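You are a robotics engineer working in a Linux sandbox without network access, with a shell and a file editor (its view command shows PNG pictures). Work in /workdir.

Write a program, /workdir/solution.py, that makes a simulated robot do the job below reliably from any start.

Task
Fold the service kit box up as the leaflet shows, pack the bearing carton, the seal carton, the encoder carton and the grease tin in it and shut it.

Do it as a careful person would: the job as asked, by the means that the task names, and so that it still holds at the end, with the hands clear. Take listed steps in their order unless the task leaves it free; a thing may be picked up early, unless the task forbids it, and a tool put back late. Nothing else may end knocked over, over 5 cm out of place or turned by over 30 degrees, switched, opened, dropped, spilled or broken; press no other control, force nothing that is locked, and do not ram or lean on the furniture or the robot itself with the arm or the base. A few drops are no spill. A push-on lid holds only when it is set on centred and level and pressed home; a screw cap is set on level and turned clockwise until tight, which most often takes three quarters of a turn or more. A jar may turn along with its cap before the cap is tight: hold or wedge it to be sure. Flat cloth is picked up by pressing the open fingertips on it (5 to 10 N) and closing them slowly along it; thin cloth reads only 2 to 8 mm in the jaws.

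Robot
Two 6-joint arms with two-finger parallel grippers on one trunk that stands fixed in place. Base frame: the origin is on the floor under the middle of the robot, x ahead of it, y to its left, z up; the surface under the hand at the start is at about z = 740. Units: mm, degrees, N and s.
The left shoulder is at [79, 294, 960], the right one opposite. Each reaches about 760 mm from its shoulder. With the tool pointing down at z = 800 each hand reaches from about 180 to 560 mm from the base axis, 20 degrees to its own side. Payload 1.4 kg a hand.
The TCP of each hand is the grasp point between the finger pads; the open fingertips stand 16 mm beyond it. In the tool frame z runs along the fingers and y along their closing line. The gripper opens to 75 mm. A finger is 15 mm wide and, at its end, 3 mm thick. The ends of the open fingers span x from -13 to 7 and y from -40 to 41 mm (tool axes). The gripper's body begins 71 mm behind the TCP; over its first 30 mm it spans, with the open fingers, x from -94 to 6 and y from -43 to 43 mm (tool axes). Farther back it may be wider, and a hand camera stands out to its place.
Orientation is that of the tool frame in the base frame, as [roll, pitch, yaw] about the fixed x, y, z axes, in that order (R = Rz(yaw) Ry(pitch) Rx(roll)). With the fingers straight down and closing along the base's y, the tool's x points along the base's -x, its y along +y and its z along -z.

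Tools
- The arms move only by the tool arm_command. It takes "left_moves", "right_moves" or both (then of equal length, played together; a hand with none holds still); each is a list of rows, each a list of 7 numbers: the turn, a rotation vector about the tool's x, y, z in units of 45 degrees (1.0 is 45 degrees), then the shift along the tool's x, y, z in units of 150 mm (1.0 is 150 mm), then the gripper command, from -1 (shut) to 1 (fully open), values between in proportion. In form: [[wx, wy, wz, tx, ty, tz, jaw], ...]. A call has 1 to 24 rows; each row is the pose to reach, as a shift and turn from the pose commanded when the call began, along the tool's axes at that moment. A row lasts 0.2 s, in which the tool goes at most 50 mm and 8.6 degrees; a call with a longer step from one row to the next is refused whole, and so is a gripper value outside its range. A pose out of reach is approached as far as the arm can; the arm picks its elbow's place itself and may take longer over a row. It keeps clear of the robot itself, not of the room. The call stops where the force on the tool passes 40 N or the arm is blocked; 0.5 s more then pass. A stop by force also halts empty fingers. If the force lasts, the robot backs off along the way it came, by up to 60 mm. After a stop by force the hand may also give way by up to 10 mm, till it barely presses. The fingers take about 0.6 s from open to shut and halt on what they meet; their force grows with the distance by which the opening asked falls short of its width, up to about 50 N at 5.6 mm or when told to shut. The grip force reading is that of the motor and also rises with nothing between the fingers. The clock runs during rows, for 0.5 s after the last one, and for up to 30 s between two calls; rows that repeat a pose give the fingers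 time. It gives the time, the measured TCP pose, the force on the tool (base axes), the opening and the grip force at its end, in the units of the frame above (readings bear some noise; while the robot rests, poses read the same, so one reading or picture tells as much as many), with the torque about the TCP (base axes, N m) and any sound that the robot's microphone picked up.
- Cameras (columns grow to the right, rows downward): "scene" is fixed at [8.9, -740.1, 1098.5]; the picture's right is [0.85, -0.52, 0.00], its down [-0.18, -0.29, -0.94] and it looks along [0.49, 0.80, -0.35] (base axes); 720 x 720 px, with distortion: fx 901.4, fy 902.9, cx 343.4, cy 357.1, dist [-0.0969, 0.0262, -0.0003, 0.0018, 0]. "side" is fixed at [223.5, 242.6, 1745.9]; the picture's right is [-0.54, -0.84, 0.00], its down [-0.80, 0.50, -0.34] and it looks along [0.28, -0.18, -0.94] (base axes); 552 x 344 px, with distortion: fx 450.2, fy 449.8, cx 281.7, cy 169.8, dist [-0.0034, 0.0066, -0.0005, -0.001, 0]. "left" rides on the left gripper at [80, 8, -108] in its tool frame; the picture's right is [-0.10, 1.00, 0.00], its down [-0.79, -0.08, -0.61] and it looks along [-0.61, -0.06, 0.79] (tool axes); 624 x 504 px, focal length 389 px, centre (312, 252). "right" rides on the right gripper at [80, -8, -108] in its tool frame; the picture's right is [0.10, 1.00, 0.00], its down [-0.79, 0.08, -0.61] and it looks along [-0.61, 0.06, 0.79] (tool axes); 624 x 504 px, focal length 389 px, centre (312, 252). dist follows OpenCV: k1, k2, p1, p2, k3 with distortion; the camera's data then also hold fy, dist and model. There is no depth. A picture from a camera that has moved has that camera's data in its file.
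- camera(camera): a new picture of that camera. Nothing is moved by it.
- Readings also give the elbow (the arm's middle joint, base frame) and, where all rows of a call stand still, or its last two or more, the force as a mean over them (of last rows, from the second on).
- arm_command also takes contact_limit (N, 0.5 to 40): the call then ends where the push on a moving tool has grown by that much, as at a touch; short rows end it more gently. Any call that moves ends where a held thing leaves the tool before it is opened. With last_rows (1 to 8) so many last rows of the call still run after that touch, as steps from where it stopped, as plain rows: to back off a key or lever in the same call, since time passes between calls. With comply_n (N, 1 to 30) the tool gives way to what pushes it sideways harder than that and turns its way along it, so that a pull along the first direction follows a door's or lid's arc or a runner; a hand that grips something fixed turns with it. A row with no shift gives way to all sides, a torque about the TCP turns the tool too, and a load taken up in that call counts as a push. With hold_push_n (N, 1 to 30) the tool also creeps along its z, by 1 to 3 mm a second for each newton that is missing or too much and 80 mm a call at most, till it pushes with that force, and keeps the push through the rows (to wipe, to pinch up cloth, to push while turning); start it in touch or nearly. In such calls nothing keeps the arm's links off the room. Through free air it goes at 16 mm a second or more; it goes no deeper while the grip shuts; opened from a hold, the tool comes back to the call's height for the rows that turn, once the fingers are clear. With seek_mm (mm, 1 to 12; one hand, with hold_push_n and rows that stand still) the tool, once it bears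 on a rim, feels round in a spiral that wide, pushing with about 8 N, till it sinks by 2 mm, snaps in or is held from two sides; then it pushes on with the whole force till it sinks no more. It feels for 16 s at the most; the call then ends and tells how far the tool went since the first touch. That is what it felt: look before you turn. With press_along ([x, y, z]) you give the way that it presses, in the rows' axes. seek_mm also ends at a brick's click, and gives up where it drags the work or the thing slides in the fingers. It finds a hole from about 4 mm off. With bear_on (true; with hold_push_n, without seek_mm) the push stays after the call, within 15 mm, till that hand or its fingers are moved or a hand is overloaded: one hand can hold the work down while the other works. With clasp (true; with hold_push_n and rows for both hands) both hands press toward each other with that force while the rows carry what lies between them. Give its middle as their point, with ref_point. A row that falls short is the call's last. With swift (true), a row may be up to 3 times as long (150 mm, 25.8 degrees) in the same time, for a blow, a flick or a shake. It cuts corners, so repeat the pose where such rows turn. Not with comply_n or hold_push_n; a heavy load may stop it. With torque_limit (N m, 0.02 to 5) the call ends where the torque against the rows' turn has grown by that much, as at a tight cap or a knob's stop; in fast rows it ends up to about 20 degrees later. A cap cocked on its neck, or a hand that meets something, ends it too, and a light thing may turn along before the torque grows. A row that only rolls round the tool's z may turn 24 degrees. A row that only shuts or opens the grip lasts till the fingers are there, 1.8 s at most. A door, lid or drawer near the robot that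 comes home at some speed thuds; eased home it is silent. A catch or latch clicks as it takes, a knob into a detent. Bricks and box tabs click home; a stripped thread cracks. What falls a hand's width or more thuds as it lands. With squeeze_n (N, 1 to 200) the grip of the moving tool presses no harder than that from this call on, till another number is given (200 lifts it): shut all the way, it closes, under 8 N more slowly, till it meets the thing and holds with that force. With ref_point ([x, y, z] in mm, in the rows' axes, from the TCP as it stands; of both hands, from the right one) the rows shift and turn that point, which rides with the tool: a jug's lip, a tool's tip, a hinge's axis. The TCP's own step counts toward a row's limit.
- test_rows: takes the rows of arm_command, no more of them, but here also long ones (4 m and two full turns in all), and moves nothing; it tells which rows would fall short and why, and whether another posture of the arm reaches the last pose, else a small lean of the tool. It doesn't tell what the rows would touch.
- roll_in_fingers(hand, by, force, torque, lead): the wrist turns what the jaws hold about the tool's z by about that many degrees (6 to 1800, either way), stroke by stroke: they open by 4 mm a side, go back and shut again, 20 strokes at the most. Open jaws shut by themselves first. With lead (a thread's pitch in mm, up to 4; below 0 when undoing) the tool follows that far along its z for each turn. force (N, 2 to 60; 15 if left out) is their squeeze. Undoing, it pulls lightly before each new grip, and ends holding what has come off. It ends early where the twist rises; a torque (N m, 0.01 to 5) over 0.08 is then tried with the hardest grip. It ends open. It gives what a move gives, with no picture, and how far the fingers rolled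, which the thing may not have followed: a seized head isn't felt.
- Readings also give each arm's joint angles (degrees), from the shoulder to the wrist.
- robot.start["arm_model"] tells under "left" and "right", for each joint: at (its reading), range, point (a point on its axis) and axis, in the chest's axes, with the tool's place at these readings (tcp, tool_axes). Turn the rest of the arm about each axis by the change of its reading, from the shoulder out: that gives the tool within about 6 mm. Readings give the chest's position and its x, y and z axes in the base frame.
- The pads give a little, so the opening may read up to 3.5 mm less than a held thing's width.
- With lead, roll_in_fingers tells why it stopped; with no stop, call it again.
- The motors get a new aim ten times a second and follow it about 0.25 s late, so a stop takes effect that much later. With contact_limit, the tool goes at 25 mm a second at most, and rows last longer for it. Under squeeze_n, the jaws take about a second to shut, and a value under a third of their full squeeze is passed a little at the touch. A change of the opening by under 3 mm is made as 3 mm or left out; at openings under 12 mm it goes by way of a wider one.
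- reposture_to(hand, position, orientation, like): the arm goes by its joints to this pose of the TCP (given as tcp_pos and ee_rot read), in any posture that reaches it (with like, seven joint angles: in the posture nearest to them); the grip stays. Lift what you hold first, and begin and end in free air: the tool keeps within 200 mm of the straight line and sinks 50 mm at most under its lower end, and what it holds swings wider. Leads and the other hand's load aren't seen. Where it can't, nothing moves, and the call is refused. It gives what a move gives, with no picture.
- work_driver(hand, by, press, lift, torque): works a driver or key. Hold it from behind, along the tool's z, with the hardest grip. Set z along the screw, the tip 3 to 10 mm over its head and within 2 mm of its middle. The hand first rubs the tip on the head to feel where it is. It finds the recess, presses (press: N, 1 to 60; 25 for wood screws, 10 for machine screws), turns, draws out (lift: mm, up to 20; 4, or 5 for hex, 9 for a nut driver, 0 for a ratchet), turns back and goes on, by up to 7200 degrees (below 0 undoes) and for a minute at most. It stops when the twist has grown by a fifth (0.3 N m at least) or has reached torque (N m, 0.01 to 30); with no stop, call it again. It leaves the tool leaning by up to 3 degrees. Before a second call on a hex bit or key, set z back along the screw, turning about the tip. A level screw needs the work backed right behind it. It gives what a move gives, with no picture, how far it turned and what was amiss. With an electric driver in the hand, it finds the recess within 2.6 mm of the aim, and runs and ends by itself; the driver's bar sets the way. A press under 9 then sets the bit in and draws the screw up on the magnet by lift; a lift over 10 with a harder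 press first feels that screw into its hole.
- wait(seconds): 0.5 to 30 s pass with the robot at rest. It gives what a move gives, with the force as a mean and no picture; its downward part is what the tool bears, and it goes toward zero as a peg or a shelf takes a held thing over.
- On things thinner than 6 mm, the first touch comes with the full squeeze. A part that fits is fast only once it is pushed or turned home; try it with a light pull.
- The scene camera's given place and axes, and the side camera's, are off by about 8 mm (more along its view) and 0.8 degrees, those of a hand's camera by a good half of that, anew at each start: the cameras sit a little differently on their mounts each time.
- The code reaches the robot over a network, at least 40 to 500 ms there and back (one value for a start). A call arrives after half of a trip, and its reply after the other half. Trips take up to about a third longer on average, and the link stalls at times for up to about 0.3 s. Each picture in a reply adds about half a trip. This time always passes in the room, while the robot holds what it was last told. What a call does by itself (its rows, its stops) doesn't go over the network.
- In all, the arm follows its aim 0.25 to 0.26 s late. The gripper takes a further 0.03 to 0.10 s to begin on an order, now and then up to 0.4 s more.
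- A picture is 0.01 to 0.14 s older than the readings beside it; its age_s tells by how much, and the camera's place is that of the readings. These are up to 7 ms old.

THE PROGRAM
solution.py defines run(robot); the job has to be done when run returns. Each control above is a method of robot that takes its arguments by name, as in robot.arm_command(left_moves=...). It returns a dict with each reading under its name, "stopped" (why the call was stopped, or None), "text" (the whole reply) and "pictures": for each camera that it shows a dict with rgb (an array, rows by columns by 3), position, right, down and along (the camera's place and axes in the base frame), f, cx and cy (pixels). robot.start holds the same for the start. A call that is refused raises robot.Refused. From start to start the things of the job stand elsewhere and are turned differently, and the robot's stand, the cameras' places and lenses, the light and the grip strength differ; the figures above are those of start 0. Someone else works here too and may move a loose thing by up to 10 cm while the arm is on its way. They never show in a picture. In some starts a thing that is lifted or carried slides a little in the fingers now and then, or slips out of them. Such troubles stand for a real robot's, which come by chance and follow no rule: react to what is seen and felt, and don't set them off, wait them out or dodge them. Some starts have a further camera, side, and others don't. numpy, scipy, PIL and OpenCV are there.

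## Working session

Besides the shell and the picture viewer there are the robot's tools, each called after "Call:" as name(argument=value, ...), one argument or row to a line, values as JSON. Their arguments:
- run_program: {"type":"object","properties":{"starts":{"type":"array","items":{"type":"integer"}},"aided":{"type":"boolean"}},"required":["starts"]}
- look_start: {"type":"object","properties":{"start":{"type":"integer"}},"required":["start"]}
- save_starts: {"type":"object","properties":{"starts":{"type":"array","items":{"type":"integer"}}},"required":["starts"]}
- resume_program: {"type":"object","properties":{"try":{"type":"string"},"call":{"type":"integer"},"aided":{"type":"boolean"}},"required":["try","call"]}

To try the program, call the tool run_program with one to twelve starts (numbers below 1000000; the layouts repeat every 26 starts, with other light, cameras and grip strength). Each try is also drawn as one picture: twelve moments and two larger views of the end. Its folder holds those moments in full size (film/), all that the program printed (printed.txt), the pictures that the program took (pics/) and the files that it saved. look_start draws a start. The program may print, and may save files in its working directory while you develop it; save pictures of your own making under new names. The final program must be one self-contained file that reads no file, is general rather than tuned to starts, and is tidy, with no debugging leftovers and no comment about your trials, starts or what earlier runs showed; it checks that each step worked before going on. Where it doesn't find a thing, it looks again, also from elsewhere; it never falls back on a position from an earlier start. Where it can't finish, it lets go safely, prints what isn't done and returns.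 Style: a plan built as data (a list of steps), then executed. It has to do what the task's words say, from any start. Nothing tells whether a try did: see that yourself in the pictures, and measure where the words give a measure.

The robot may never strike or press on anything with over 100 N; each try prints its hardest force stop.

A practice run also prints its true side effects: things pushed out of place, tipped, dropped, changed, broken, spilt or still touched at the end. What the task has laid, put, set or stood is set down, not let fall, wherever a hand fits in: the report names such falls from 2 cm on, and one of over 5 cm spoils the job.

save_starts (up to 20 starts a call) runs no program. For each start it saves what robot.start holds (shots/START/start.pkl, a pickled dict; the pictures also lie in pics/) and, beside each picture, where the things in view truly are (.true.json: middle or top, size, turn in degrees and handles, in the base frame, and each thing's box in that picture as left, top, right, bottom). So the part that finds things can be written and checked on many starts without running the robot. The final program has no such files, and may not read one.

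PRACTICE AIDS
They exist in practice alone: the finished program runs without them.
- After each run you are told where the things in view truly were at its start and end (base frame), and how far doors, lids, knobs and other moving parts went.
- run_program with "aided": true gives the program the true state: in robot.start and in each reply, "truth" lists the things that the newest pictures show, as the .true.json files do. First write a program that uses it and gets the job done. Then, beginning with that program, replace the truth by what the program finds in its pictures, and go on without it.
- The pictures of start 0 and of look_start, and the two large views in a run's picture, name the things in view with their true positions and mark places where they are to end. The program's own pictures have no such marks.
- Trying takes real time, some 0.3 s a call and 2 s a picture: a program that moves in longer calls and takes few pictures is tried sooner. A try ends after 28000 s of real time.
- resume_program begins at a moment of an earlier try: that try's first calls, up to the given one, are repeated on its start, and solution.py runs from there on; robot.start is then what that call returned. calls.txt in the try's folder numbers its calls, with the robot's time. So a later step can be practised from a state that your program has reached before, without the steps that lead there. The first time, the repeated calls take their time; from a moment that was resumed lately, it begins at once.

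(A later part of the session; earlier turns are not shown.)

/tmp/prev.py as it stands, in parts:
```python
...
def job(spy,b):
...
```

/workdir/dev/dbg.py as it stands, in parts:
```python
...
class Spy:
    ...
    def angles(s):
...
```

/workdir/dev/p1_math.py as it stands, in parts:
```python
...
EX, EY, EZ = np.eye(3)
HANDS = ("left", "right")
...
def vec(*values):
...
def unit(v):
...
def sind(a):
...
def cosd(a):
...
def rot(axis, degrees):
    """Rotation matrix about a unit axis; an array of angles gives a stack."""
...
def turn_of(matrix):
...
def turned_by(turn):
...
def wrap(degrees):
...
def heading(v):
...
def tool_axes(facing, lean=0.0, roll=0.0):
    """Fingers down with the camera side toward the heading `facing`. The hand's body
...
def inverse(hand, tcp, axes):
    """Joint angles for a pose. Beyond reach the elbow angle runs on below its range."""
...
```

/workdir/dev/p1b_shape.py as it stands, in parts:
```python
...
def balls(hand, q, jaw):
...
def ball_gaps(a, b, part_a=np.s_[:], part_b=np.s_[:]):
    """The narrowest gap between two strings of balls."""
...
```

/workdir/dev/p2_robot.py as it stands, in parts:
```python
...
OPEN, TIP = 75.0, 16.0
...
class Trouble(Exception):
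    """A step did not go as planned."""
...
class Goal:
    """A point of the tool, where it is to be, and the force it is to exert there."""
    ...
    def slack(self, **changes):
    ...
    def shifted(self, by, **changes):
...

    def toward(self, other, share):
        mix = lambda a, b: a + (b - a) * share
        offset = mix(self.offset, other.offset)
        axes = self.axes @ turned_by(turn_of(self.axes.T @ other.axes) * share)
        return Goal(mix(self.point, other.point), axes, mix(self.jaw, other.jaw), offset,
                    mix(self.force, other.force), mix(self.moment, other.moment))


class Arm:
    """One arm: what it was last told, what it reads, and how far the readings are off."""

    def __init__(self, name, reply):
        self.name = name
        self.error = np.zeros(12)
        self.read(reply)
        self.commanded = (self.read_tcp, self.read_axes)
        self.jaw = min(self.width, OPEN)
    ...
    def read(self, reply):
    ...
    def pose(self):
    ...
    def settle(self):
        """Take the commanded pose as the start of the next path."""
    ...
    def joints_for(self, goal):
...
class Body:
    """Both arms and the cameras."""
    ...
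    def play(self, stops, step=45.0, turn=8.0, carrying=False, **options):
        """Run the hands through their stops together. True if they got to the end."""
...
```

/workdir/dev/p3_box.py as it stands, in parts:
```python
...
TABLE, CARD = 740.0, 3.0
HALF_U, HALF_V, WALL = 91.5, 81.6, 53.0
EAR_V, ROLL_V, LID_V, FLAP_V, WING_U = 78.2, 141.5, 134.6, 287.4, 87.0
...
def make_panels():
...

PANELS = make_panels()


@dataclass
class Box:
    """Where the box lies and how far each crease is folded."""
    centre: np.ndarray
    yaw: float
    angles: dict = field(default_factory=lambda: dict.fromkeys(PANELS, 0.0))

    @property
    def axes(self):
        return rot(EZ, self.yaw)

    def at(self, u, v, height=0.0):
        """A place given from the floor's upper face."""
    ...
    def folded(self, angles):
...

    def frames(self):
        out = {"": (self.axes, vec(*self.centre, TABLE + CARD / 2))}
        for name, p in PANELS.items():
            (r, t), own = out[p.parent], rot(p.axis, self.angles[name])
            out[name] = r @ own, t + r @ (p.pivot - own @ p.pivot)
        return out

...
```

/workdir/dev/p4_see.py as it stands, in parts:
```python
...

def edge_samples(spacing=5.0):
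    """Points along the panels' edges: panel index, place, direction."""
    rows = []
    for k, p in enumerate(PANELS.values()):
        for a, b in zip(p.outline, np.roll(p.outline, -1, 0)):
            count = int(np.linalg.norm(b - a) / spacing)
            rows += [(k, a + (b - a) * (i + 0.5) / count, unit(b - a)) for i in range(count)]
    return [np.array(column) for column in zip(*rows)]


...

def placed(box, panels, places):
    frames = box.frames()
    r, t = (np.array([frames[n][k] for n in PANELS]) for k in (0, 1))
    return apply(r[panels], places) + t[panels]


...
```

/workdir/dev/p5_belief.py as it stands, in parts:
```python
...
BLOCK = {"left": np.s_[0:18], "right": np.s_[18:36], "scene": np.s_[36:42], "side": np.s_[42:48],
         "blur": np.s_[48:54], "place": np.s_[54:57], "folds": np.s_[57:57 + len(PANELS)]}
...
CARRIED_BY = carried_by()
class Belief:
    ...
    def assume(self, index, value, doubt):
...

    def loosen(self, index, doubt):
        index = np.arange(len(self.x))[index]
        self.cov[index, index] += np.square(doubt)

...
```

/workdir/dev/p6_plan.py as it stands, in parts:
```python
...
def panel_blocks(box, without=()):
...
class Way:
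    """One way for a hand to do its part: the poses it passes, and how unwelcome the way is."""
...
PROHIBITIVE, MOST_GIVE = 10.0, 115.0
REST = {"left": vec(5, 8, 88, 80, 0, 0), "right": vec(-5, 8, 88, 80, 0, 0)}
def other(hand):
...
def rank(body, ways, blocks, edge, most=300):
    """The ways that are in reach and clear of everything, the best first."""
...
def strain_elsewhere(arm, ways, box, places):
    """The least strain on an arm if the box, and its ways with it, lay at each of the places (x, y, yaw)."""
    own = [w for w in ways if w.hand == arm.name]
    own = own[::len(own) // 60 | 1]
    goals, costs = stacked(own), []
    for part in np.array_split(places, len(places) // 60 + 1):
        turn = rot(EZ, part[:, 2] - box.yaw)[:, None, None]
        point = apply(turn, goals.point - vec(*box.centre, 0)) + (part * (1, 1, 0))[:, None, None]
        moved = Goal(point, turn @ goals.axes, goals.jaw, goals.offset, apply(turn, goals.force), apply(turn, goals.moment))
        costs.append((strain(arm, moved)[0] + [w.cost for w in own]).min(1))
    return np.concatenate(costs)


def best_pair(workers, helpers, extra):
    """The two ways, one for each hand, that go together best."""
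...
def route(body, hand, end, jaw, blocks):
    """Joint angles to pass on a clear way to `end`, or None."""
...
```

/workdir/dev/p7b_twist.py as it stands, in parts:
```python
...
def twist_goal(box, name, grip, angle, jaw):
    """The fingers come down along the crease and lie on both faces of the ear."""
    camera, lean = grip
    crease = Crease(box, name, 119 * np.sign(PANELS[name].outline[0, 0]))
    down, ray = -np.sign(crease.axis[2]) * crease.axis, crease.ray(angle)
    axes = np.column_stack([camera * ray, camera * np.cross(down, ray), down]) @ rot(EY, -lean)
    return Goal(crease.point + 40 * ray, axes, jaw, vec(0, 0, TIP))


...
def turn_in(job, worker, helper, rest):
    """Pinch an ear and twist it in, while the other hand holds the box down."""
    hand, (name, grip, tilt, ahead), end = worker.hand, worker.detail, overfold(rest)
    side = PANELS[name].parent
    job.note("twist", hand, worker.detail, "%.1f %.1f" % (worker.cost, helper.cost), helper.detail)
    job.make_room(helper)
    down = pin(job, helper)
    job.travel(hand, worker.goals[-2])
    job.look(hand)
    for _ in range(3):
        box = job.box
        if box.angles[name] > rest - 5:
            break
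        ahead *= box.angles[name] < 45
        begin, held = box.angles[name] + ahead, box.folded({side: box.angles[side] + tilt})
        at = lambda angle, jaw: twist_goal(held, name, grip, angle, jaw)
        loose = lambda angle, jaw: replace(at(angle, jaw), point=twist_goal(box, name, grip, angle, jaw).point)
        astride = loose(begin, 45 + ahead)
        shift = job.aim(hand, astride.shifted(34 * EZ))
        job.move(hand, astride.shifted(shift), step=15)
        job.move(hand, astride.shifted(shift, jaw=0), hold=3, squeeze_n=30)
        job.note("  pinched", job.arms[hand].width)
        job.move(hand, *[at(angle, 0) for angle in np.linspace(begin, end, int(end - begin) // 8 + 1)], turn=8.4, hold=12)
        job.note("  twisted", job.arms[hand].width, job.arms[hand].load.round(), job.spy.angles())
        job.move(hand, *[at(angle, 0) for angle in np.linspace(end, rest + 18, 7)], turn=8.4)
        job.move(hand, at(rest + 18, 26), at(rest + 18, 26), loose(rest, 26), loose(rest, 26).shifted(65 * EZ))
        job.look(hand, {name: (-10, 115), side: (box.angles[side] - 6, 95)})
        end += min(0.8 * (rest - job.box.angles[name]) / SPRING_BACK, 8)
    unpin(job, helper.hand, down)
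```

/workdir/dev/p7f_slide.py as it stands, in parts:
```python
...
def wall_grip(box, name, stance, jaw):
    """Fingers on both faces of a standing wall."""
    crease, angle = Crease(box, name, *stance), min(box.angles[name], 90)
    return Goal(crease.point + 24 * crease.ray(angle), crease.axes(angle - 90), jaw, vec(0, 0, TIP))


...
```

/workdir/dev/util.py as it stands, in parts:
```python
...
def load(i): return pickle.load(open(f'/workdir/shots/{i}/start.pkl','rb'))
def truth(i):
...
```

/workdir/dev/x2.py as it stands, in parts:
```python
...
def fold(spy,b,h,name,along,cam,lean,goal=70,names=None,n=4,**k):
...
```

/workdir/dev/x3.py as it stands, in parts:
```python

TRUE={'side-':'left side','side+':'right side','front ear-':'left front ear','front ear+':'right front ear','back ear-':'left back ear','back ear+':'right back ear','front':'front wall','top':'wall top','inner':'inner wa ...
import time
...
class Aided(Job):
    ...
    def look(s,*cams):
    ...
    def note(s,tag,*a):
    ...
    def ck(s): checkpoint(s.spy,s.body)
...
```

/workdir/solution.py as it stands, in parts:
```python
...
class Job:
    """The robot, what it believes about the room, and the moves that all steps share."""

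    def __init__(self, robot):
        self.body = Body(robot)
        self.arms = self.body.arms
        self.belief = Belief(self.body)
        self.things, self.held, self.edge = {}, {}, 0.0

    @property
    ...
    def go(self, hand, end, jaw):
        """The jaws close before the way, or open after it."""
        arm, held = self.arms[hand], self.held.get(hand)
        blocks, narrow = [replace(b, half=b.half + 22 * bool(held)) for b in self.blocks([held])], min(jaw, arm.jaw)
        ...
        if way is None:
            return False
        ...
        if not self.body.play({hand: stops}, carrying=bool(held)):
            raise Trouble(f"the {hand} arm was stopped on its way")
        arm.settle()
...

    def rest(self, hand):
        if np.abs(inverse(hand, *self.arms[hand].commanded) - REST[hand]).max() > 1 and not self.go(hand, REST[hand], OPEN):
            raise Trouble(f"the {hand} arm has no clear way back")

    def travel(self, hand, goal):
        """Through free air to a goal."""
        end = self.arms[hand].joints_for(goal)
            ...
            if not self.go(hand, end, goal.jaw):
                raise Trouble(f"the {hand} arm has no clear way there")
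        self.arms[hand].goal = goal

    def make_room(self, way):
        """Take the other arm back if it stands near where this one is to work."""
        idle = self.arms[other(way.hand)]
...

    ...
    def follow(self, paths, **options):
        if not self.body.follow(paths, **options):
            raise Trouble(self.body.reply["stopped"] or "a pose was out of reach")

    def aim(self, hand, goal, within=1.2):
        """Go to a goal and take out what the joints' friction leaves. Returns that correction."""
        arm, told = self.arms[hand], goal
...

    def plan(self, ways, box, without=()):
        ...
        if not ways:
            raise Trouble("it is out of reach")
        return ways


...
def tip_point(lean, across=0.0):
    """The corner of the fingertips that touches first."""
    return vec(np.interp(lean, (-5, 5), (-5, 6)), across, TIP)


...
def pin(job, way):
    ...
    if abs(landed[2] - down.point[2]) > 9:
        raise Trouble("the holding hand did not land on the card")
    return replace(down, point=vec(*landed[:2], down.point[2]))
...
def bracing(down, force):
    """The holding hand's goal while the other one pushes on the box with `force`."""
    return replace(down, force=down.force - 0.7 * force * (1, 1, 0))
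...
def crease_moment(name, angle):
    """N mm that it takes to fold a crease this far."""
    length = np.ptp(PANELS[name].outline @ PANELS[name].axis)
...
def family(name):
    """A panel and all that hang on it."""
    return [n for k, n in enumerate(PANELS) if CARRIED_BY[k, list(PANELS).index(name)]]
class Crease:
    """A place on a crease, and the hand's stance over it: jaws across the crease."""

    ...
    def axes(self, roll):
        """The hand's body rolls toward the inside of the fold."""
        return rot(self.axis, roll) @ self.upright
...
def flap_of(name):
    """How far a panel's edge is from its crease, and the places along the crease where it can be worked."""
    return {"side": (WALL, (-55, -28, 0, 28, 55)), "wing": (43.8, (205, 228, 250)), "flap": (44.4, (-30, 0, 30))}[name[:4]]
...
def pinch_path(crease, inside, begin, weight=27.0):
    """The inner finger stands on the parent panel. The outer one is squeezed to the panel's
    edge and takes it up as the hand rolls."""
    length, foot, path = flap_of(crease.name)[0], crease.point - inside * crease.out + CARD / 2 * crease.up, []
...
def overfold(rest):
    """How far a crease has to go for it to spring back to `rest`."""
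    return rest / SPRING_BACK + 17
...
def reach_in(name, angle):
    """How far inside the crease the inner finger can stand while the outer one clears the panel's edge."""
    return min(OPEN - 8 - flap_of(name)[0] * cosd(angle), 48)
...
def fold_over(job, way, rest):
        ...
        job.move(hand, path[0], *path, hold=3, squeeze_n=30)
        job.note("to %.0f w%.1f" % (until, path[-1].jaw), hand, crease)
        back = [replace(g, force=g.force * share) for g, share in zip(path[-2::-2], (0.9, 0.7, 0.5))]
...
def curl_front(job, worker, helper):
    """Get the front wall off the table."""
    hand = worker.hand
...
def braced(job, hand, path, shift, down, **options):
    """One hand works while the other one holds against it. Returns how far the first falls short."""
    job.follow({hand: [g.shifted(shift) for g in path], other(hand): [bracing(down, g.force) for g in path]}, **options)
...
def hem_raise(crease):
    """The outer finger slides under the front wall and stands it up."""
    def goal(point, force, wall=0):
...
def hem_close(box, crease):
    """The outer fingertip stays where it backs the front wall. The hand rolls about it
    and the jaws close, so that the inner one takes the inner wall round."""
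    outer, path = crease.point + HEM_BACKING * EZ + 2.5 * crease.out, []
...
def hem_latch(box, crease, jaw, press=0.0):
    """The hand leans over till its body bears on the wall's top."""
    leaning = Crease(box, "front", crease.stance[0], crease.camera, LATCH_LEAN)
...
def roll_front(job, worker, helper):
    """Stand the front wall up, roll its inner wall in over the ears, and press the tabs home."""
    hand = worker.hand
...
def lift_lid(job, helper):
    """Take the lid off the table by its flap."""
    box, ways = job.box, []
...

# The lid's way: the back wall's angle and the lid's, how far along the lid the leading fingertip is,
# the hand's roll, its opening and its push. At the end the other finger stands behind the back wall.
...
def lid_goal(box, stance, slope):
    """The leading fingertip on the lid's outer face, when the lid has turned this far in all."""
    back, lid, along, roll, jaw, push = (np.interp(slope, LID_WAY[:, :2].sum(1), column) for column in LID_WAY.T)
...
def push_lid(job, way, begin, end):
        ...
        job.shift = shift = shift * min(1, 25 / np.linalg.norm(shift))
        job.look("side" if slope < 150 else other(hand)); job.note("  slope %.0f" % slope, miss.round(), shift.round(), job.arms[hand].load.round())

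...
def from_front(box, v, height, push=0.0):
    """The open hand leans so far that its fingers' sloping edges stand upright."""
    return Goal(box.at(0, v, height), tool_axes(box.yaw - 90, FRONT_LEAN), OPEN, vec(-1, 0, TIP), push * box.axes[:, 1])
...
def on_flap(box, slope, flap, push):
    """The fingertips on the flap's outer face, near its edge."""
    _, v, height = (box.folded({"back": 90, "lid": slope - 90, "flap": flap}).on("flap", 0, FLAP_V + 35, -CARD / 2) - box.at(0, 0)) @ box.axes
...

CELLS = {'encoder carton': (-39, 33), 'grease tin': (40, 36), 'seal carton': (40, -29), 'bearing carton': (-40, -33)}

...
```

```bash
cd /workdir; mkdir -p old2; cp dev/p*.py dev/x3.py old2/; rm dev/p7*.py
cat > dev/p7_job.py <<'EOF'


# ----------------------------------------------------------------- the job

LEVEL = vec(1, 1, 0)


class Job:
    """The robot, what it believes about the room, and the moves that all steps share."""

    def __init__(self, robot):
        self.body = Body(robot)
        self.arms = self.body.arms
        self.belief = Belief(self.body)
        self.things, self.held, self.edge = {}, {}, 0.0

    @property
    def box(self):
        return self.belief.box

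    def blocks(self, without=(), box=None):
        things = [block for name, block in self.things.items() if name not in without]
        return panel_blocks(box or self.box, without) + things

    def plan(self, ways, box, without=()):
        ways = rank(self.body, ways, self.blocks(without, box), self.edge)
        if not ways:
            raise Trouble("it is out of reach")
        return ways

    def go(self, hand, end, jaw):
        """The jaws close before the way, or open after it."""
        arm, held = self.arms[hand], self.held.get(hand)
        blocks, narrow = [replace(b, half=b.half + 22 * bool(held)) for b in self.blocks([held])], min(jaw, arm.jaw)
        way = route(self.body, hand, end, arm.width if held else narrow, blocks)
        if way is None:
            return False
        stops = [(inverse(hand, *arm.commanded), narrow)] * int(narrow < arm.jaw) + [(q, narrow) for q in way]
        if not self.body.play({hand: stops + [(end, jaw)] * int(narrow < jaw)}, carrying=bool(held)):
            raise Trouble(f"the {hand} arm was stopped on its way")
        arm.settle()
        return True

    def rest(self, hand):
        arm = self.arms[hand]
        if np.abs(inverse(hand, *arm.commanded) - REST[hand]).max() > 1:
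            if not self.go(hand, REST[hand], arm.jaw if self.held.get(hand) else OPEN):
                raise Trouble(f"the {hand} arm has no clear way back")

    def travel(self, hand, goal):
        """Through free air to a goal."""
        end = self.arms[hand].joints_for(goal)
        if not self.go(hand, end, goal.jaw):
            self.rest(hand)
            if not self.go(hand, end, goal.jaw):
                raise Trouble(f"the {hand} arm has no clear way there")
        self.arms[hand].goal = goal

    def make_room(self, way):
        """Take the other arm back if it stands near where this one is to work."""
        idle = self.arms[other(way.hand)]
        if ball_gaps(way.balls, balls(idle.name, idle.q, idle.jaw)).min() < 70:
            self.rest(idle.name)

    def approach(self, way):
        """Go to where a way begins, and see whether the box still lies as it did."""
        before = self.box
        self.travel(way.hand, way.goals[0])
        self.look(way.hand)
        if before.distance(self.box) > 25:
            raise Trouble("the box is not where it was")

    def move(self, hand, *goals, **options):
        self.follow({hand: goals}, **options)

    def follow(self, paths, **options):
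        if not self.body.follow(paths, **options):
            raise Trouble(self.body.reply["stopped"] or "a pose was out of reach")

    def miss(self, hand, goal):
        return goal.point - self.arms[hand].at(goal.offset)

    def aim(self, hand, goal, within=1.2):
        """Go to a goal and take out what the joints' friction leaves. Returns that correction."""
        arm, told = self.arms[hand], goal
        self.move(hand, goal, step=20)
        for _ in range(2):
            miss = self.miss(hand, goal)
            if np.linalg.norm(miss) < within:
                break
            told = told.shifted(0.8 * miss, axes=turned_by(0.6 * turn_of(goal.axes @ arm.pose()[1].T)) @ told.axes)
            self.move(hand, told)
        return told.point - goal.point

    def track(self, goals, shifts, gain=0.6, **options):
        """Go to one goal a hand. `shifts` gathers what the hands named in it fall short by."""
        self.follow({h: [g.shifted(shifts.get(h, 0))] for h, g in goals.items()}, **options)
        for h in shifts.keys() & goals.keys():
            shift = shifts[h] + gain * self.miss(h, goals[h])
            shifts[h] = shift * 25 / max(np.linalg.norm(shift), 25)

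    def let_go(self):
        """Set down what is held, ease off, open and take both hands back."""
        for hand, arm in self.arms.items():
            arm.commanded = (arm.read_tcp, arm.read_axes)
            arm.settle()
            if self.held.pop(hand, None) and arm.width > 20:
                self.body.move(hand, arm.goal.shifted((TABLE - arm.at()[2]) * EZ), step=10, contact_limit=12)
            eased = replace(arm.goal, jaw=min(arm.width + 24, OPEN))
            self.body.move(hand, eased, eased, eased.shifted(np.clip(TABLE + 150 - arm.at()[2], 0, 90) * EZ))
        self.look("scene")
        for hand in HANDS + HANDS:
            self.go(hand, REST[hand], OPEN)


@dataclass
class Step:
    """A line of the plan. It offers ways for a working hand and for a helping one, does its work by the
    best of them, and is done when its panel stays folded by `least` degrees. It aims at `angle`."""
    name: str
    angle: float = 0.0
    least: float = 0.0

    def __str__(self):
        return f"{type(self).__name__.lower()} {self.name}"

    def done(self, job):
        return job.box.angles[self.name] > self.least

    def outcome(self, box):
        return box.folded({self.name: max(self.angle, box.angles[self.name])})

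    def touched(self):
        return family(self.name)

    def helpers(self, job, box):
        return []

    def mismatch(self, worker, helper):
        return 0.0

    def choose(self, job, box):
        workers, helpers = job.plan(self.workers(job, box), box, self.touched()), self.helpers(job, box)
        if not helpers:
            return workers[:1]
        return best_pair(workers[:30], self.rank_helpers(job, helpers, box), self.mismatch)

    def rank_helpers(self, job, ways, box):
        return job.plan(ways, box)


def family(name):
    """A panel and all that hang on it."""
    return [n for k, n in enumerate(PANELS) if CARRIED_BY[k, list(PANELS).index(name)]]


class Crease:
    """A place on a crease, and the hand's stance over it: jaws across the crease."""

    def __init__(self, box, name, along, camera=1, lean=0.0):
        panel = PANELS[name]
        r, t = box.frames()[panel.parent]
        self.name, self.stance, self.camera, self.lean = name, (along, camera, lean), camera, lean
        self.point = r @ (panel.pivot + along * np.abs(panel.axis)) + t
        self.axis, self.up = r @ panel.axis, r[:, 2]
        self.out = np.cross(self.up, self.axis)
        self.upright = np.column_stack([camera * self.axis, -camera * self.out, -self.up]) @ rot(EY, -lean)

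    def on(self, box):
        return Crease(box, self.name, *self.stance)

    def ray(self, angle):
        return self.out * cosd(angle) + self.up * sind(angle)

    def axes(self, roll):
        """The hand's body rolls toward the inside of the fold."""
        return rot(self.axis, roll) @ self.upright

    def inner_tip(self, width):
        return tip_point(self.lean, self.camera * width / 2)

    def outer_tip(self, width):
        return tip_point(self.lean, -self.camera * width / 2)


def stances(box, name, places, leans=(-25, -10, 0, 15, 30, 42)):
    for along, camera, lean in product(places, (1, -1), leans):
        crease = Crease(box, name, along, camera, lean)
        for hand in HANDS:
            yield hand, crease, 0.4 * abs(lean - 10) / 30


def crease_moment(name, angle):
    """N mm that it takes to fold a crease this far."""
    length = np.ptp(PANELS[name].outline @ PANELS[name].axis)
    stiffness = 0.025 if name == "top" else 0.04 if PANELS[name].axis[0] else 0.092
    return length * min(stiffness * min(angle, 0.38 * angle + 10.5), 2.0)


SPRING_BACK = 0.65  # the share of a fold beyond its elastic part that stays


def overfold(rest):
    """How far a crease has to go for it to spring back to `rest`."""
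    return rest / SPRING_BACK + 17


# ----------------------------------------------------------- holding the box

def tip_point(lean, across=0.0):
    """The corner of the fingertips that touches first."""
    return vec(np.interp(lean, (-5, 5), (-5, 6)), across, TIP)


def pin_ways(box, spots, push=np.zeros(3)):
    """Ways to press the open fingertips on card that lies flat. A spot is u, v and the force."""
    ways = []
    for facing, lean in product(range(0, 360, 24), (-20, 0, 18, 32, 43)):
        axes = tool_axes(box.yaw + facing, lean)
        for (u, v, weight), hand in product(spots, HANDS):
            down = Goal(box.at(u, v), axes, OPEN, tip_point(lean), -weight * EZ)
            ways.append(Way(hand, [down.slack().shifted(75 * EZ), bracing(down, push), down], abs(lean - 10) / 100, (u, v)))
    return ways


def pin(job, way):
    job.approach(way)
    down = replace(way.goals[-1], point=job.box.at(*way.detail))
    job.move(way.hand, down.slack().shifted(8 * EZ), down.slack(), down, step=20)
    miss = job.miss(way.hand, down)
    if abs(miss[2]) > 12:
        raise Trouble("the holding hand did not land on the card")
    return down.shifted(-miss * LEVEL)


def unpin(job, hand, down):
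    job.move(hand, down.slack(), down.slack().shifted(75 * EZ), step=40)


def bracing(down, force):
    """The holding hand's goal while the other one pushes on the box with `force`."""
    return replace(down, force=down.force - 0.7 * force * LEVEL)


def braced(job, hand, path, shift, down, **options):
    """One hand works while the other one holds against it. Returns how far the first falls short."""
    job.follow({hand: [g.shifted(shift) for g in path], other(hand): [bracing(down, g.force) for g in path]}, **options)
    return job.miss(hand, path[-1])


def wall_grip(crease, box, jaw):
    """Fingers on both faces of a standing wall."""
    crease, angle = crease.on(box), min(box.angles[crease.name], 90)
    return Goal(crease.point + 24 * crease.ray(angle), crease.axes(angle - 90), jaw)


def hold_ways(box, places):
    ways = []
    for name in places:
        for hand, crease, cost in stances(box, name, places[name]):
            grip = wall_grip(crease, box, 36)
            ways.append(Way(hand, [grip.shifted(60 * EZ), grip], cost, crease))
    return ways


def hold(job, way):
    """Take the box by a wall. Returns the hand's goal."""
    job.approach(way)
    grip = wall_grip(way.detail, job.box, 36)
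    grip = grip.shifted(job.aim(way.hand, grip.shifted(40 * EZ)))
    job.move(way.hand, grip, step=20)
    job.move(way.hand, replace(grip, jaw=0), hold=3, squeeze_n=35)
    return replace(grip, jaw=0)


def release(job, hand, grip):
    free = grip.slack(jaw=36)
    job.move(hand, grip.slack(), free, free, free.shifted(60 * EZ))
EOF
cat > dev/p7a_slide.py <<'EOF'


# --------------------------------------------------------- sliding the box

def carried(goal, box, there):
    """A goal that has moved with the box."""
    turn = rot(EZ, there.yaw - box.yaw)
    return replace(goal, point=there.at(0, 0) + turn @ (goal.point - box.at(0, 0)), axes=turn @ goal.axes)


def all_the_way(job, ways, box, there, without):
    """The ways that stay in reach while the box slides."""
    half_way = box.toward(there, 0.5)
    for w in ways:
        w.goals = w.goals[:1] + [carried(w.goals[0], box, there), *(carried(w.goals[-1], box, b) for b in (there, half_way))] + w.goals[-1:]
    return rank(job.body, ways, [b for name, b in job.things.items()], job.edge)


def slide_by_wall(job, there):
    box = job.box
    walls = {name: (-35, 0, 35) for name in ("side+", "side-") if box.angles[name] > 60}
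    ways = all_the_way(job, job.plan(hold_ways(box, walls), box, walls), box, there, walls)
    if not ways:
        raise Trouble("no wall stays in reach")
    way, hand = ways[0], ways[0].hand
    job.note("slide", hand, way.detail.name, way.detail.stance, "%.1f" % way.cost)
    job.rest(other(hand))
    hold(job, way)
    end = wall_grip(way.detail, there, 0).shifted(-job.miss(hand, wall_grip(way.detail, job.box, 0)))
    job.move(hand, end, step=15, turn=3)
    release(job, hand, end.shifted(job.aim(hand, end, 2.5)))
    job.belief.expect_place(there, 10)
    job.look(hand)


def slide_flat(job, there):
    """Each hand presses on one end of the blank and drags it."""
    box, ends = job.box, []
    for across, places in (((-50, 0, 50), (-110, -40)), ((-45, 0, 45), (170, 240))):
        spots = [(u, v, 11) for u, v in product(across, places) if box.angles["front"] < 5 or v > -HALF_V]
        ends.append(all_the_way(job, job.plan(pin_ways(box, spots), box), box, there, ()))
    ways = best_pair(ends[0][:30], ends[1], lambda a, b: 0)
    job.note("drag", [(w.hand, w.detail, "%.1f" % w.cost) for w in ways])
    job.make_room(ways[0])
    downs = {w.hand: pin(job, w) for w in ways}
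    box, shifts = job.box, dict.fromkeys(HANDS, 0)
    for share in (0.3, 0.6, 0.85, 1, 1):
        goals = {h: carried(g, box, box.toward(there, share)) for h, g in downs.items()}
        job.track(goals, shifts, 0.8 * LEVEL, step=12, turn=3)
        job.note("  ", [job.miss(h, goals[h]).round() for h in HANDS], [job.arms[h].load.round() for h in HANDS])
    free = {h: g.shifted(-job.miss(h, g) * LEVEL) for h, g in goals.items()}
    job.follow({h: [g, g.slack(), g.slack().shifted(75 * EZ)] for h, g in free.items()})
    job.belief.expect_place(there, 20)
    job.look(*HANDS)


def slide(job, there):
    """Slide the box there, or a part of the way."""
    for share, means in product((1, 0.6, 0.3), (slide_by_wall, slide_flat)):
        began = job.body.reply
        try:
            return means(job, job.box.toward(there, share))
        except Trouble:
            if job.body.reply is not began:
                raise
    raise Trouble("the box cannot be slid")


def crowding(job, box, there):
    """How unwelcome a place for the box is, for the table's edge and what stands in the way."""
    def overlaps(b):
        points = b.outline()
        gaps = [t.gaps(points * LEVEL + (TABLE + 2) * EZ).min() for t in job.things.values() if not box.holds(t.centre)]
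        return np.array(gaps)

    fixed = np.array([name not in CELLS for name, t in job.things.items() if not box.holds(t.centre)])
    least = np.min([overlaps(box.toward(there, share)) for share in (0.25, 0.5, 0.75, 1)], 0)
    struck = least < np.minimum(overlaps(box) - 1, np.where(fixed, 25, 8))
    points = there.outline()
    overhang = min(there.centre[0] - 65, points[:, 0].mean() - 70) < job.edge or points[:, 0].min() < 175
    return (struck * np.where(fixed, PROHIBITIVE, 1.5)).sum() + PROHIBITIVE * overhang


GOOD_ENOUGH = 4.0


def effort(job, step, box):
    """The chosen ways for a step, and their cost."""
    try:
        ways = step.choose(job, box)
    except Trouble:
        return 2 * PROHIBITIVE, None
    return sum(w.cost for w in ways), ways


def rough_effort(job, step, box, places):
    """A quick estimate of a step's cost with the box at each of the places."""
    workers, helpers = step.workers(job, box), step.helpers(job, box)
    costs = [strain_elsewhere(job.arms[h], workers, box, places) for h in HANDS]
    if helpers:
        costs = [c + strain_elsewhere(job.arms[other(h)], helpers, box, places) for c, h in zip(costs, HANDS)]
    return np.minimum(*costs)


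def better_place(job, steps, present):
    """A place for the box that suits the next step, and if it can be those after it."""
    box = job.box
    places = np.array(list(product(range(330, 520, 25), range(-160, 161, 40), np.arange(-45, 46, 15) + 180 * round(box.yaw / 180))), float)
    boxes = [replace(box, centre=p[:2], yaw=p[2]) for p in places]
    extra = np.array([crowding(job, box, b) + box.distance(b) / 250 for b in boxes])
    keep = np.nonzero(extra < PROHIBITIVE)[0]
    rough, later = rough_effort(job, steps[0], box, places[keep]), steps[0].outcome(box)
    keep, rough = keep[rough < PROHIBITIVE], rough[rough < PROHIBITIVE]
    if not len(keep):
        return None
    for step in steps[1:4]:
        extra[keep] += 0.3 * np.minimum(rough_effort(job, step, later, places[keep]), 2 * GOOD_ENOUGH)
        later = step.outcome(later)
    best, lowest, tried = None, np.inf, []
    for k in keep[np.argsort(rough + extra[keep])]:
        if len(tried) >= (8 if best else 25):
            break
        if all(boxes[k].distance(b) > 45 for b in tried):
            tried.append(boxes[k])
            cost = effort(job, steps[0], boxes[k])[0]
            if cost < min(present - 1, PROHIBITIVE) and cost + extra[k] < lowest:
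                best, lowest = boxes[k], cost + extra[k]
    return best


def arrange(job, steps):
    """Ways for the first of the steps. The box is slid to a better place first if they are awkward."""
    cost, ways = effort(job, steps[0], job.box)
    for allowed in (GOOD_ENOUGH, 1.5 * GOOD_ENOUGH, 2 * GOOD_ENOUGH, PROHIBITIVE):
        there = better_place(job, steps, cost) if cost > allowed else None
        if there is None:
            break
        job.note("awkward", steps[0], "%.1f" % cost, "to", there.centre, there.yaw)
        slide(job, there)
        cost, ways = effort(job, steps[0], job.box)
    if ways is None:
        raise Trouble("it is out of reach")
    job.note("==", steps[0], [(w.hand, getattr(w.detail, "stance", w.detail), round(float(w.cost), 1)) for w in ways])
    job.make_room(ways[-1])
    return ways
EOF
cat > dev/p7b_fold.py <<'EOF'


# ------------------------------------------------- the sides, wings and flap

STARTED = 30.0


def flap_of(name):
    """How far a panel's edge is from its crease, and the places along the crease where it can be worked."""
    return {"side": (WALL, (-55, -28, 0, 28, 55)), "wing": (43.8, (205, 228, 250)), "flap": (44.4, (-30, 0, 30))}[name[:4]]


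def over_foot(crease, foot, height, roll=0.0):
    return Goal(foot + height * crease.up, crease.axes(roll), OPEN, crease.inner_tip(OPEN))


class Lift(Step):
    """One hand holds the blank down, the other takes a panel's edge up."""

    @staticmethod
    def path(crease, begin, end):
        """The outer finger's pad pushes on the edge, and its friction takes the edge along."""
        length = flap_of(crease.name)[0]

        def goal(angle, pushing):
            force = crease_moment(crease.name, angle) / length * crease.ray(angle + 90) * (angle > begin)
            if begin < 8:
                point, roll = crease.point + length * crease.ray(angle) - 1.5 * crease.ray(angle + 90), angle * 0.4 - 6
                force = force - 12 * crease.ray(angle) + 2 * crease.up
            else:
                below = min(length * sind(begin) - 3, 14)
                point, roll = crease.point + length * crease.ray(angle) - below * crease.up, angle * 0.1 - 5
                force = force - (9 * crease.ray(angle) if angle > begin else 4 * crease.out)
            return Goal(point, crease.axes(roll), OPEN, crease.outer_tip(OPEN), force * pushing)

        return [goal(begin, 0).shifted(7 * crease.out)] + [goal(angle, 1) for angle in np.linspace(begin, end, 7)]

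    def workers(self, job, box):
        ways = []
        for hand, crease, cost in stances(box, self.name, flap_of(self.name)[1]):
            path = self.path(crease, 0, 55)
            ways.append(Way(hand, [path[0].shifted(50 * EZ), *path[:2], path[-1], self.path(crease, 15, 80)[-1]], cost, crease))
        return ways

    def helpers(self, job, box):
        outward = np.sign(PANELS[self.name].pivot[0])
        spots = [(-outward * u, v, 21) for u in (15, 65) for v in (-55, -20, 20, 55)]
        return pin_ways(box, spots, -13 * outward * box.axes[:, 0])

    def mismatch(self, worker, helper):
        return ((helper.detail[1] - worker.detail.stance[0]) / 45) ** 2

    def act(self, job, worker, helper):
        hand, down = worker.hand, pin(job, helper)
        job.approach(worker)
        for _ in range(5):
            if self.done(job):
                break
            begin, crease = job.box.angles[self.name], worker.detail.on(job.box)
            end, weight = (55, -4 * EZ) if begin < 8 else (80, 0 * EZ)
            beside, *path = self.path(crease, begin, end)
            shift = job.aim(hand, beside.shifted(6 * EZ)) * LEVEL
            job.move(hand, beside.shifted(shift, force=weight), path[0].shifted(shift, force=weight - 3 * crease.out), step=8)
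            job.note("touch", hand, crease)
            pressed = replace(path[0], force=path[0].force * LEVEL + weight)
            for part, angle in (([pressed] + path[:4], (begin + end) / 2), (path[4:], end), (path[-1:], end)):
                onward = crease.ray(angle + 90)
                shift = shift + 0.8 * onward * np.clip(braced(job, hand, part, shift, down, step=25) @ onward, 0, 15)
                job.note("up", hand, crease)
            away = replace(worker.goals[0], point=beside.point + 45 * EZ + 10 * crease.out)
            job.follow({hand: [path[-1].slack(), away], helper.hand: [down]}, step=45)
            job.look(hand, folds={self.name: (begin - 5, 90)})
        unpin(job, helper.hand, down)


class Pinch(Step):
    """The inner finger stands on the parent panel. The outer one is squeezed to the panel's
    edge and takes it up as the hand rolls."""

    @staticmethod
    def path(crease, inside, begin, weight=25.0):
        length, foot, path = flap_of(crease.name)[0], crease.point - inside * crease.out + CARD / 2 * crease.up, []
        below = min(length * sind(begin), 12)
        for angle in np.arange(begin, 90, 6):
            span = crease.point + length * crease.ray(angle) - CARD / 2 * crease.ray(angle + 90) - foot
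            width = math.sqrt(span @ span - below ** 2)
            roll = math.degrees(math.atan2(span @ crease.up, span @ crease.out) - math.atan2(below, width))
            lift = crease_moment(crease.name, angle - 0.7 * begin) / length * crease.ray(angle + 90)
            if roll < (32 if begin < 8 else 40):
                path.append(Goal(foot, crease.axes(roll), 0, crease.inner_tip(width), -weight * crease.up, np.cross(span, lift) / 1000))
        return [replace(path[0], moment=np.cross(12 * crease.out, path[0].force) / 1000)] + path[1:]

    def workers(self, job, box):
        (length, places), ways = flap_of(self.name), []
        for hand, crease, cost in stances(box, self.name, places):
            path = [replace(g, jaw=length + 20) for g in self.path(crease, OPEN - length - 7, 10)]
            ways.append(Way(hand, [over_foot(crease, path[0].point, h, -2.3) for h in (70, 0)] + path[:2] + path[-1:], cost, crease))
        return ways

    def act(self, job, way):
        hand, arm, length = way.hand, job.arms[way.hand], flap_of(self.name)[0]
        job.approach(way)
        for _ in range(5):
            if self.done(job):
                break
            begin, crease = max(job.box.angles[self.name], 0), way.detail.on(job.box)
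            foot = self.path(crease, OPEN - length * cosd(begin) - 7, begin)[0].point
            shift = job.aim(hand, over_foot(crease, foot, 8 + length * sind(begin), -2.3)) * LEVEL
            stand = over_foot(crease, foot + shift, 0, -2.3)
            both = replace(stand, force=-13 * crease.up, moment=np.cross(30 * crease.out, -13 * crease.up) / 1000)
            job.move(hand, stand, both, step=12)
            job.move(hand, replace(both, jaw=0, offset=crease.inner_tip(OPEN - 6)), hold=2, squeeze_n=5)
            job.note("touch", hand, crease)
            if arm.width > length * cosd(begin) + 10:
                path = self.path(crease, arm.width - length * cosd(begin), begin)
                shift = (arm.at(crease.inner_tip(arm.width)) - path[0].point) * LEVEL
                path = [g.shifted(shift) for g in path]
                job.move(hand, path[0])
                job.move(hand, *path, turn=8, step=45, squeeze_n=18)
                job.note("roll", hand, crease)
            foot = arm.at(crease.inner_tip(arm.width))
            job.move(hand, replace(over_foot(crease, foot, 0, 15), force=-5 * crease.up), *(over_foot(crease, foot, h) for h in (8, 70)))
            job.look(hand, folds={self.name: (begin - 5, 80)})


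@dataclass
class Fold(Step):
    """The inner finger stands on the parent panel. The jaws close on a panel that has been started, first on its
    edge and then on its outer face, so that their opening sets its angle. It goes no farther than `limit`."""
    limit: float = 172.0

    @staticmethod
    def path(crease, inside, begin, end):
        length, foot, path = flap_of(crease.name)[0], crease.point - inside * crease.out + CARD / 2 * crease.up, []
        for angle in np.linspace(begin, end, 9):
            roll = np.interp(angle, (begin, max(begin + 35, 110), 150, 172), (0, 38, 38, 30))
            line, face = crease.ray(roll), crease.ray(angle - 90)
            width = ((crease.point - foot) @ face + CARD / 2) / (line @ face) + 1.5 * sind(roll)
            if angle - roll < 90:
                width = (crease.point + length * crease.ray(angle) + CARD / 2 * face - foot) @ line
            width, (weight, pull) = min(width, OPEN), (20, 3) if angle < 115 else (16, 5)
            path.append(Goal(foot, crease.axes(roll), width - 1.5, crease.inner_tip(width), -weight * crease.up - pull * crease.out))
        return path

    def reach_in(self, angle):
        """How far inside the crease the inner finger can stand while the outer one clears the panel's edge."""
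        return min(OPEN - 8 - flap_of(self.name)[0] * cosd(angle), 48)

    def workers(self, job, box):
        ways = []
        for hand, crease, cost in stances(box, self.name, flap_of(self.name)[1]):
            first, last = (self.path(crease, self.reach_in(begin), begin, min(self.limit, 150)) for begin in (35, 75))
            ways.append(Way(hand, [over_foot(crease, first[0].point, 70), first[0], first[-1], last[0], last[-1]], cost, crease))
        return ways

    def act(self, job, way):
        hand, arm, end = way.hand, job.arms[way.hand], min(overfold(self.angle), self.limit)
        job.approach(way)
        for _ in range(4):
            begin, crease = job.box.angles[self.name], way.detail.on(job.box)
            if begin > self.angle - 4:
                break
            inside = self.reach_in(begin)
            until = end if inside > 42 else min(end, 135)
            foot = self.path(crease, inside, begin, until)[0].point
            shift = job.aim(hand, over_foot(crease, foot, flap_of(self.name)[0] * sind(begin) + 8)) * LEVEL
            stand = over_foot(crease, foot + shift, 0)
            job.move(hand, stand, replace(stand, force=-10 * crease.up), step=15, hold=1)
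            landed = arm.at(stand.offset)
            path = self.path(crease, (crease.point - landed) @ crease.out, begin, until)
            path = [g.shifted(crease.axis * ((landed - g.point) @ crease.axis)) for g in path]
            job.note("stand", hand, crease)
            job.move(hand, path[0], *path, hold=3, squeeze_n=30)
            job.note("to %.0f w%.1f" % (until, path[-1].jaw), hand, crease)
            back = [replace(g, force=g.force * share) for g, share in zip(path[-2::-2], (0.9, 0.7, 0.5))]
            foot = path[0].point
            job.move(hand, *back, replace(over_foot(crease, foot, 0), force=-4 * crease.up),
                     *(over_foot(crease, foot + 6 * crease.out, height) for height in (10, 75)))
            job.look(hand, folds={self.name: (begin - 5, 110)})
            if until == end:
                end = min(end + 0.8 * (self.angle - job.box.angles[self.name]) / SPRING_BACK, self.limit)


# ----------------------------------------------------------------- the ears

class Twist(Step):
    """Pinch an ear and twist it in, while the other hand holds the box down."""

    def goal(self, box, grip, angle, jaw):
        """The fingers come down along the crease and lie on both faces of the ear."""
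        camera, lean = grip
        crease = Crease(box, self.name, 119 * np.sign(PANELS[self.name].outline[0, 0]))
        down, ray = -np.sign(crease.axis[2]) * crease.axis, crease.ray(angle)
        axes = np.column_stack([camera * ray, camera * np.cross(down, ray), down]) @ rot(EY, -lean)
        return Goal(crease.point + 40 * ray, axes, jaw)

    def tilted(self, box, tilt):
        side = PANELS[self.name].parent
        return box.folded({side: box.angles[side] + tilt})

    def workers(self, job, box):
        ways = []
        for ahead, tilt, camera, lean in product((0, 25), (0, 8, 16), (1, -1), (-30, -15, 0, 15, 30)):
            begin = box.angles[self.name] + ahead
            turns = (begin, 45 + ahead), (max(begin, 45), 3), (90, 26), (115, 3), (overfold(self.angle), 3)
            goals = [self.goal(self.tilted(box, tilt), (camera, lean), *turn) for turn in turns]
            goals = [goals[0].shifted(65 * EZ), *goals, goals[2].shifted(65 * EZ)]
            ways += [Way(hand, goals, ahead / 60 + tilt / 30 + abs(lean) / 60, ((camera, lean), tilt, ahead)) for hand in HANDS]
        return ways

    def helpers(self, job, box):
        return pin_ways(box, [(u, -np.sign(PANELS[self.name].pivot[1]) * v, 14) for u in (-45, 0, 45) for v in (30, 110, 160)])

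    def mismatch(self, worker, helper):
        return np.linalg.norm(helper.goals[-1].point - worker.goals[3].point) / 300

    def act(self, job, worker, helper):
        hand, (grip, tilt, ahead), end = worker.hand, worker.detail, overfold(self.angle)
        down, side = pin(job, helper), PANELS[self.name].parent
        job.approach(worker)
        for _ in range(3):
            box = job.box
            if box.angles[self.name] > self.angle - 5:
                break
            ahead *= box.angles[self.name] < 45
            begin = box.angles[self.name] + ahead
            at = lambda angle, jaw: self.goal(self.tilted(box, tilt), grip, angle, jaw)
            loose = lambda angle, jaw: replace(at(angle, jaw), point=self.goal(box, grip, angle, jaw).point)
            astride = loose(begin, 45 + ahead)
            shift = job.aim(hand, astride.shifted(34 * EZ))
            job.move(hand, astride.shifted(shift), step=15)
            job.move(hand, astride.shifted(shift, jaw=0), hold=3, squeeze_n=30)
            job.note("  pinched", job.arms[hand].width)
            job.move(hand, *[at(angle, 0) for angle in np.linspace(begin, end, int(end - begin) // 8 + 1)], turn=8.4, hold=12)
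            job.note("  twisted", job.arms[hand].width, job.arms[hand].load.round(), job.spy.angles())
            eased = self.angle + 18
            job.move(hand, *[at(angle, 0) for angle in np.linspace(end, eased, 7)], turn=8.4)
            job.move(hand, at(eased, 26), at(eased, 26), loose(self.angle, 26), loose(self.angle, 26).shifted(65 * EZ))
            job.look(hand, folds={self.name: (-10, 115), side: (box.angles[side] - 6, 95)})
            end += min(0.8 * (self.angle - job.box.angles[self.name]) / SPRING_BACK, 8)
        unpin(job, helper.hand, down)
EOF
cat > dev/p7c_hem.py <<'EOF'


# ----------------------------------------------------- the rolled front wall
# Its state is the front wall's angle and the curl: the sum of the two creases of its top.
# The first of these is the softer one and bends first.

FRONT_PANELS = ("front", "top", "inner", "side+", "side-", "front ear+", "front ear-")


def curled(box, wall, curl):
    top = min(0.83 * curl, 88)
    return box.folded({"front": wall, "top": top, "inner": curl - top})


class FrontStep(Step):
    """The helping hand holds the floor down behind the working one."""

    def helpers(self, job, box):
        spots = [(u, v, np.clip(800 / (HALF_V - v) + 4, 12, 25)) for u, v in product((-45, -15, 15, 45), (-5, 20, 45))]
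        return pin_ways(box, spots, 14 * box.axes[:, 1])

    def mismatch(self, worker, helper):
        return (helper.detail[1] / 45) ** 2 + ((helper.detail[0] - worker.detail.stance[0]) / 50) ** 2


class Curl(FrontStep):
    """Get the front wall off the table."""

    @staticmethod
    def first_path(box, crease):
        """The outer finger's pad takes the inner wall's edge up."""
        def goal(curl):
            point = curled(box, curl / 12, curl).on("inner", crease.stance[0], -192.2, -1.5)
            force = 1.4 * crease_moment("top", 0.83 * curl) / 58 * crease.ray(curl + 90) - 7 * crease.ray(curl) + 2 * EZ * (curl > 0)
            return Goal(point, crease.axes(curl * 0.3 - 6), OPEN, crease.outer_tip(OPEN), force)

        return [goal(0).slack().shifted(7 * crease.out)] + [goal(curl) for curl in np.linspace(0, 66, 7)]

    @staticmethod
    def second_path(box, crease):
        """The inner finger curls the top, which brings the front wall along."""
        wall0, curl0 = box.angles["front"], box.angles["top"] + box.angles["inner"]
        shapes = [s for s in ((6, 40, 3), (12, 58, 4), (20, 75, 4), (32, 86, 5)) if s[0] + s[1] > wall0 + curl0 + 10]
        path = []
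        for wall, curl, push in [(wall0, curl0, 0), *shapes, (50, 90, 6)]:
            shape = curled(box, wall, curl)
            if wall + curl < 90:
                point = shape.on("inner", crease.stance[0], -192.2, -1.5)
                point[2] = max(point[2] - 15, TABLE + 6)
            else:
                point = shape.on("inner", crease.stance[0], -ROLL_V - 33, -1.5)
            roll = -np.interp(wall + curl, (25, 110), (1, 12))
            path.append(Goal(point, crease.axes(roll), OPEN, crease.inner_tip(OPEN + 3), -push * crease.out))
        return [path[0].shifted(12 * crease.out)] + path

    def outcome(self, box):
        return curled(box, self.angle, 40)

    def workers(self, job, box):
        ways = []
        for hand, crease, cost in stances(box, "front", (-15, 0, 15), (-20, -8, 8, 20, 32)):
            first = self.first_path(box, crease)
            ways.append(Way(hand, [first[0].shifted(60 * EZ), first[0], first[-1], self.second_path(box, crease)[-1]], cost, crease))
        return ways

    def act(self, job, worker, helper):
        hand, down = worker.hand, pin(job, helper)
        job.approach(worker)
        for _ in range(6):
            if self.done(job):
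                break
            box, crease = job.box, worker.detail.on(job.box)
            if box.on("inner", 0, -192.2)[2] < TABLE + 15:
                beside, *path = self.first_path(box, crease)
                shift = job.aim(hand, beside.shifted(6 * EZ)) * LEVEL
                job.move(hand, beside.shifted(shift, force=-4 * EZ), path[0].shifted(shift, force=-4 * EZ - 3 * crease.out), step=8)
                braced(job, hand, [replace(path[0], force=path[0].force - 4 * EZ)] + path, shift, down, step=25)
                away = [path[-1].slack().shifted(15 * crease.out), worker.goals[0].shifted(10 * crease.out)]
            else:
                beside, *path = self.second_path(box, crease)
                job.move(hand, beside.shifted(50 * EZ))
                braced(job, hand, path, job.aim(hand, beside), down, step=20, hold=3)
                away = [path[-1].slack().shifted(85 * crease.out + 10 * EZ)]
            job.note("", hand, crease)
            job.follow({hand: away, helper.hand: [down]}, step=45)
            job.look(hand, folds={"front": (0, 50), "top": (0, 60)})
        unpin(job, helper.hand, down)


class Roll(FrontStep):
    """Stand the front wall up, roll its inner wall in over the ears, and press the tabs home."""
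    BACKING, LEVER, LEAN = 30.0, 26.0, -25.0

    def raising(self, crease):
        """The outer finger slides under the front wall and stands it up."""
        def goal(point, force, wall=0):
            return Goal(point, crease.axes(-60 - wall / 10), OPEN, crease.outer_tip(OPEN), force)

        path = [goal(crease.point + far * crease.out + high * EZ, np.zeros(3)) for far, high in ((85, 8), (42, 8))]
        for wall in (28, 42, 56, 68, 78, 85, 88):
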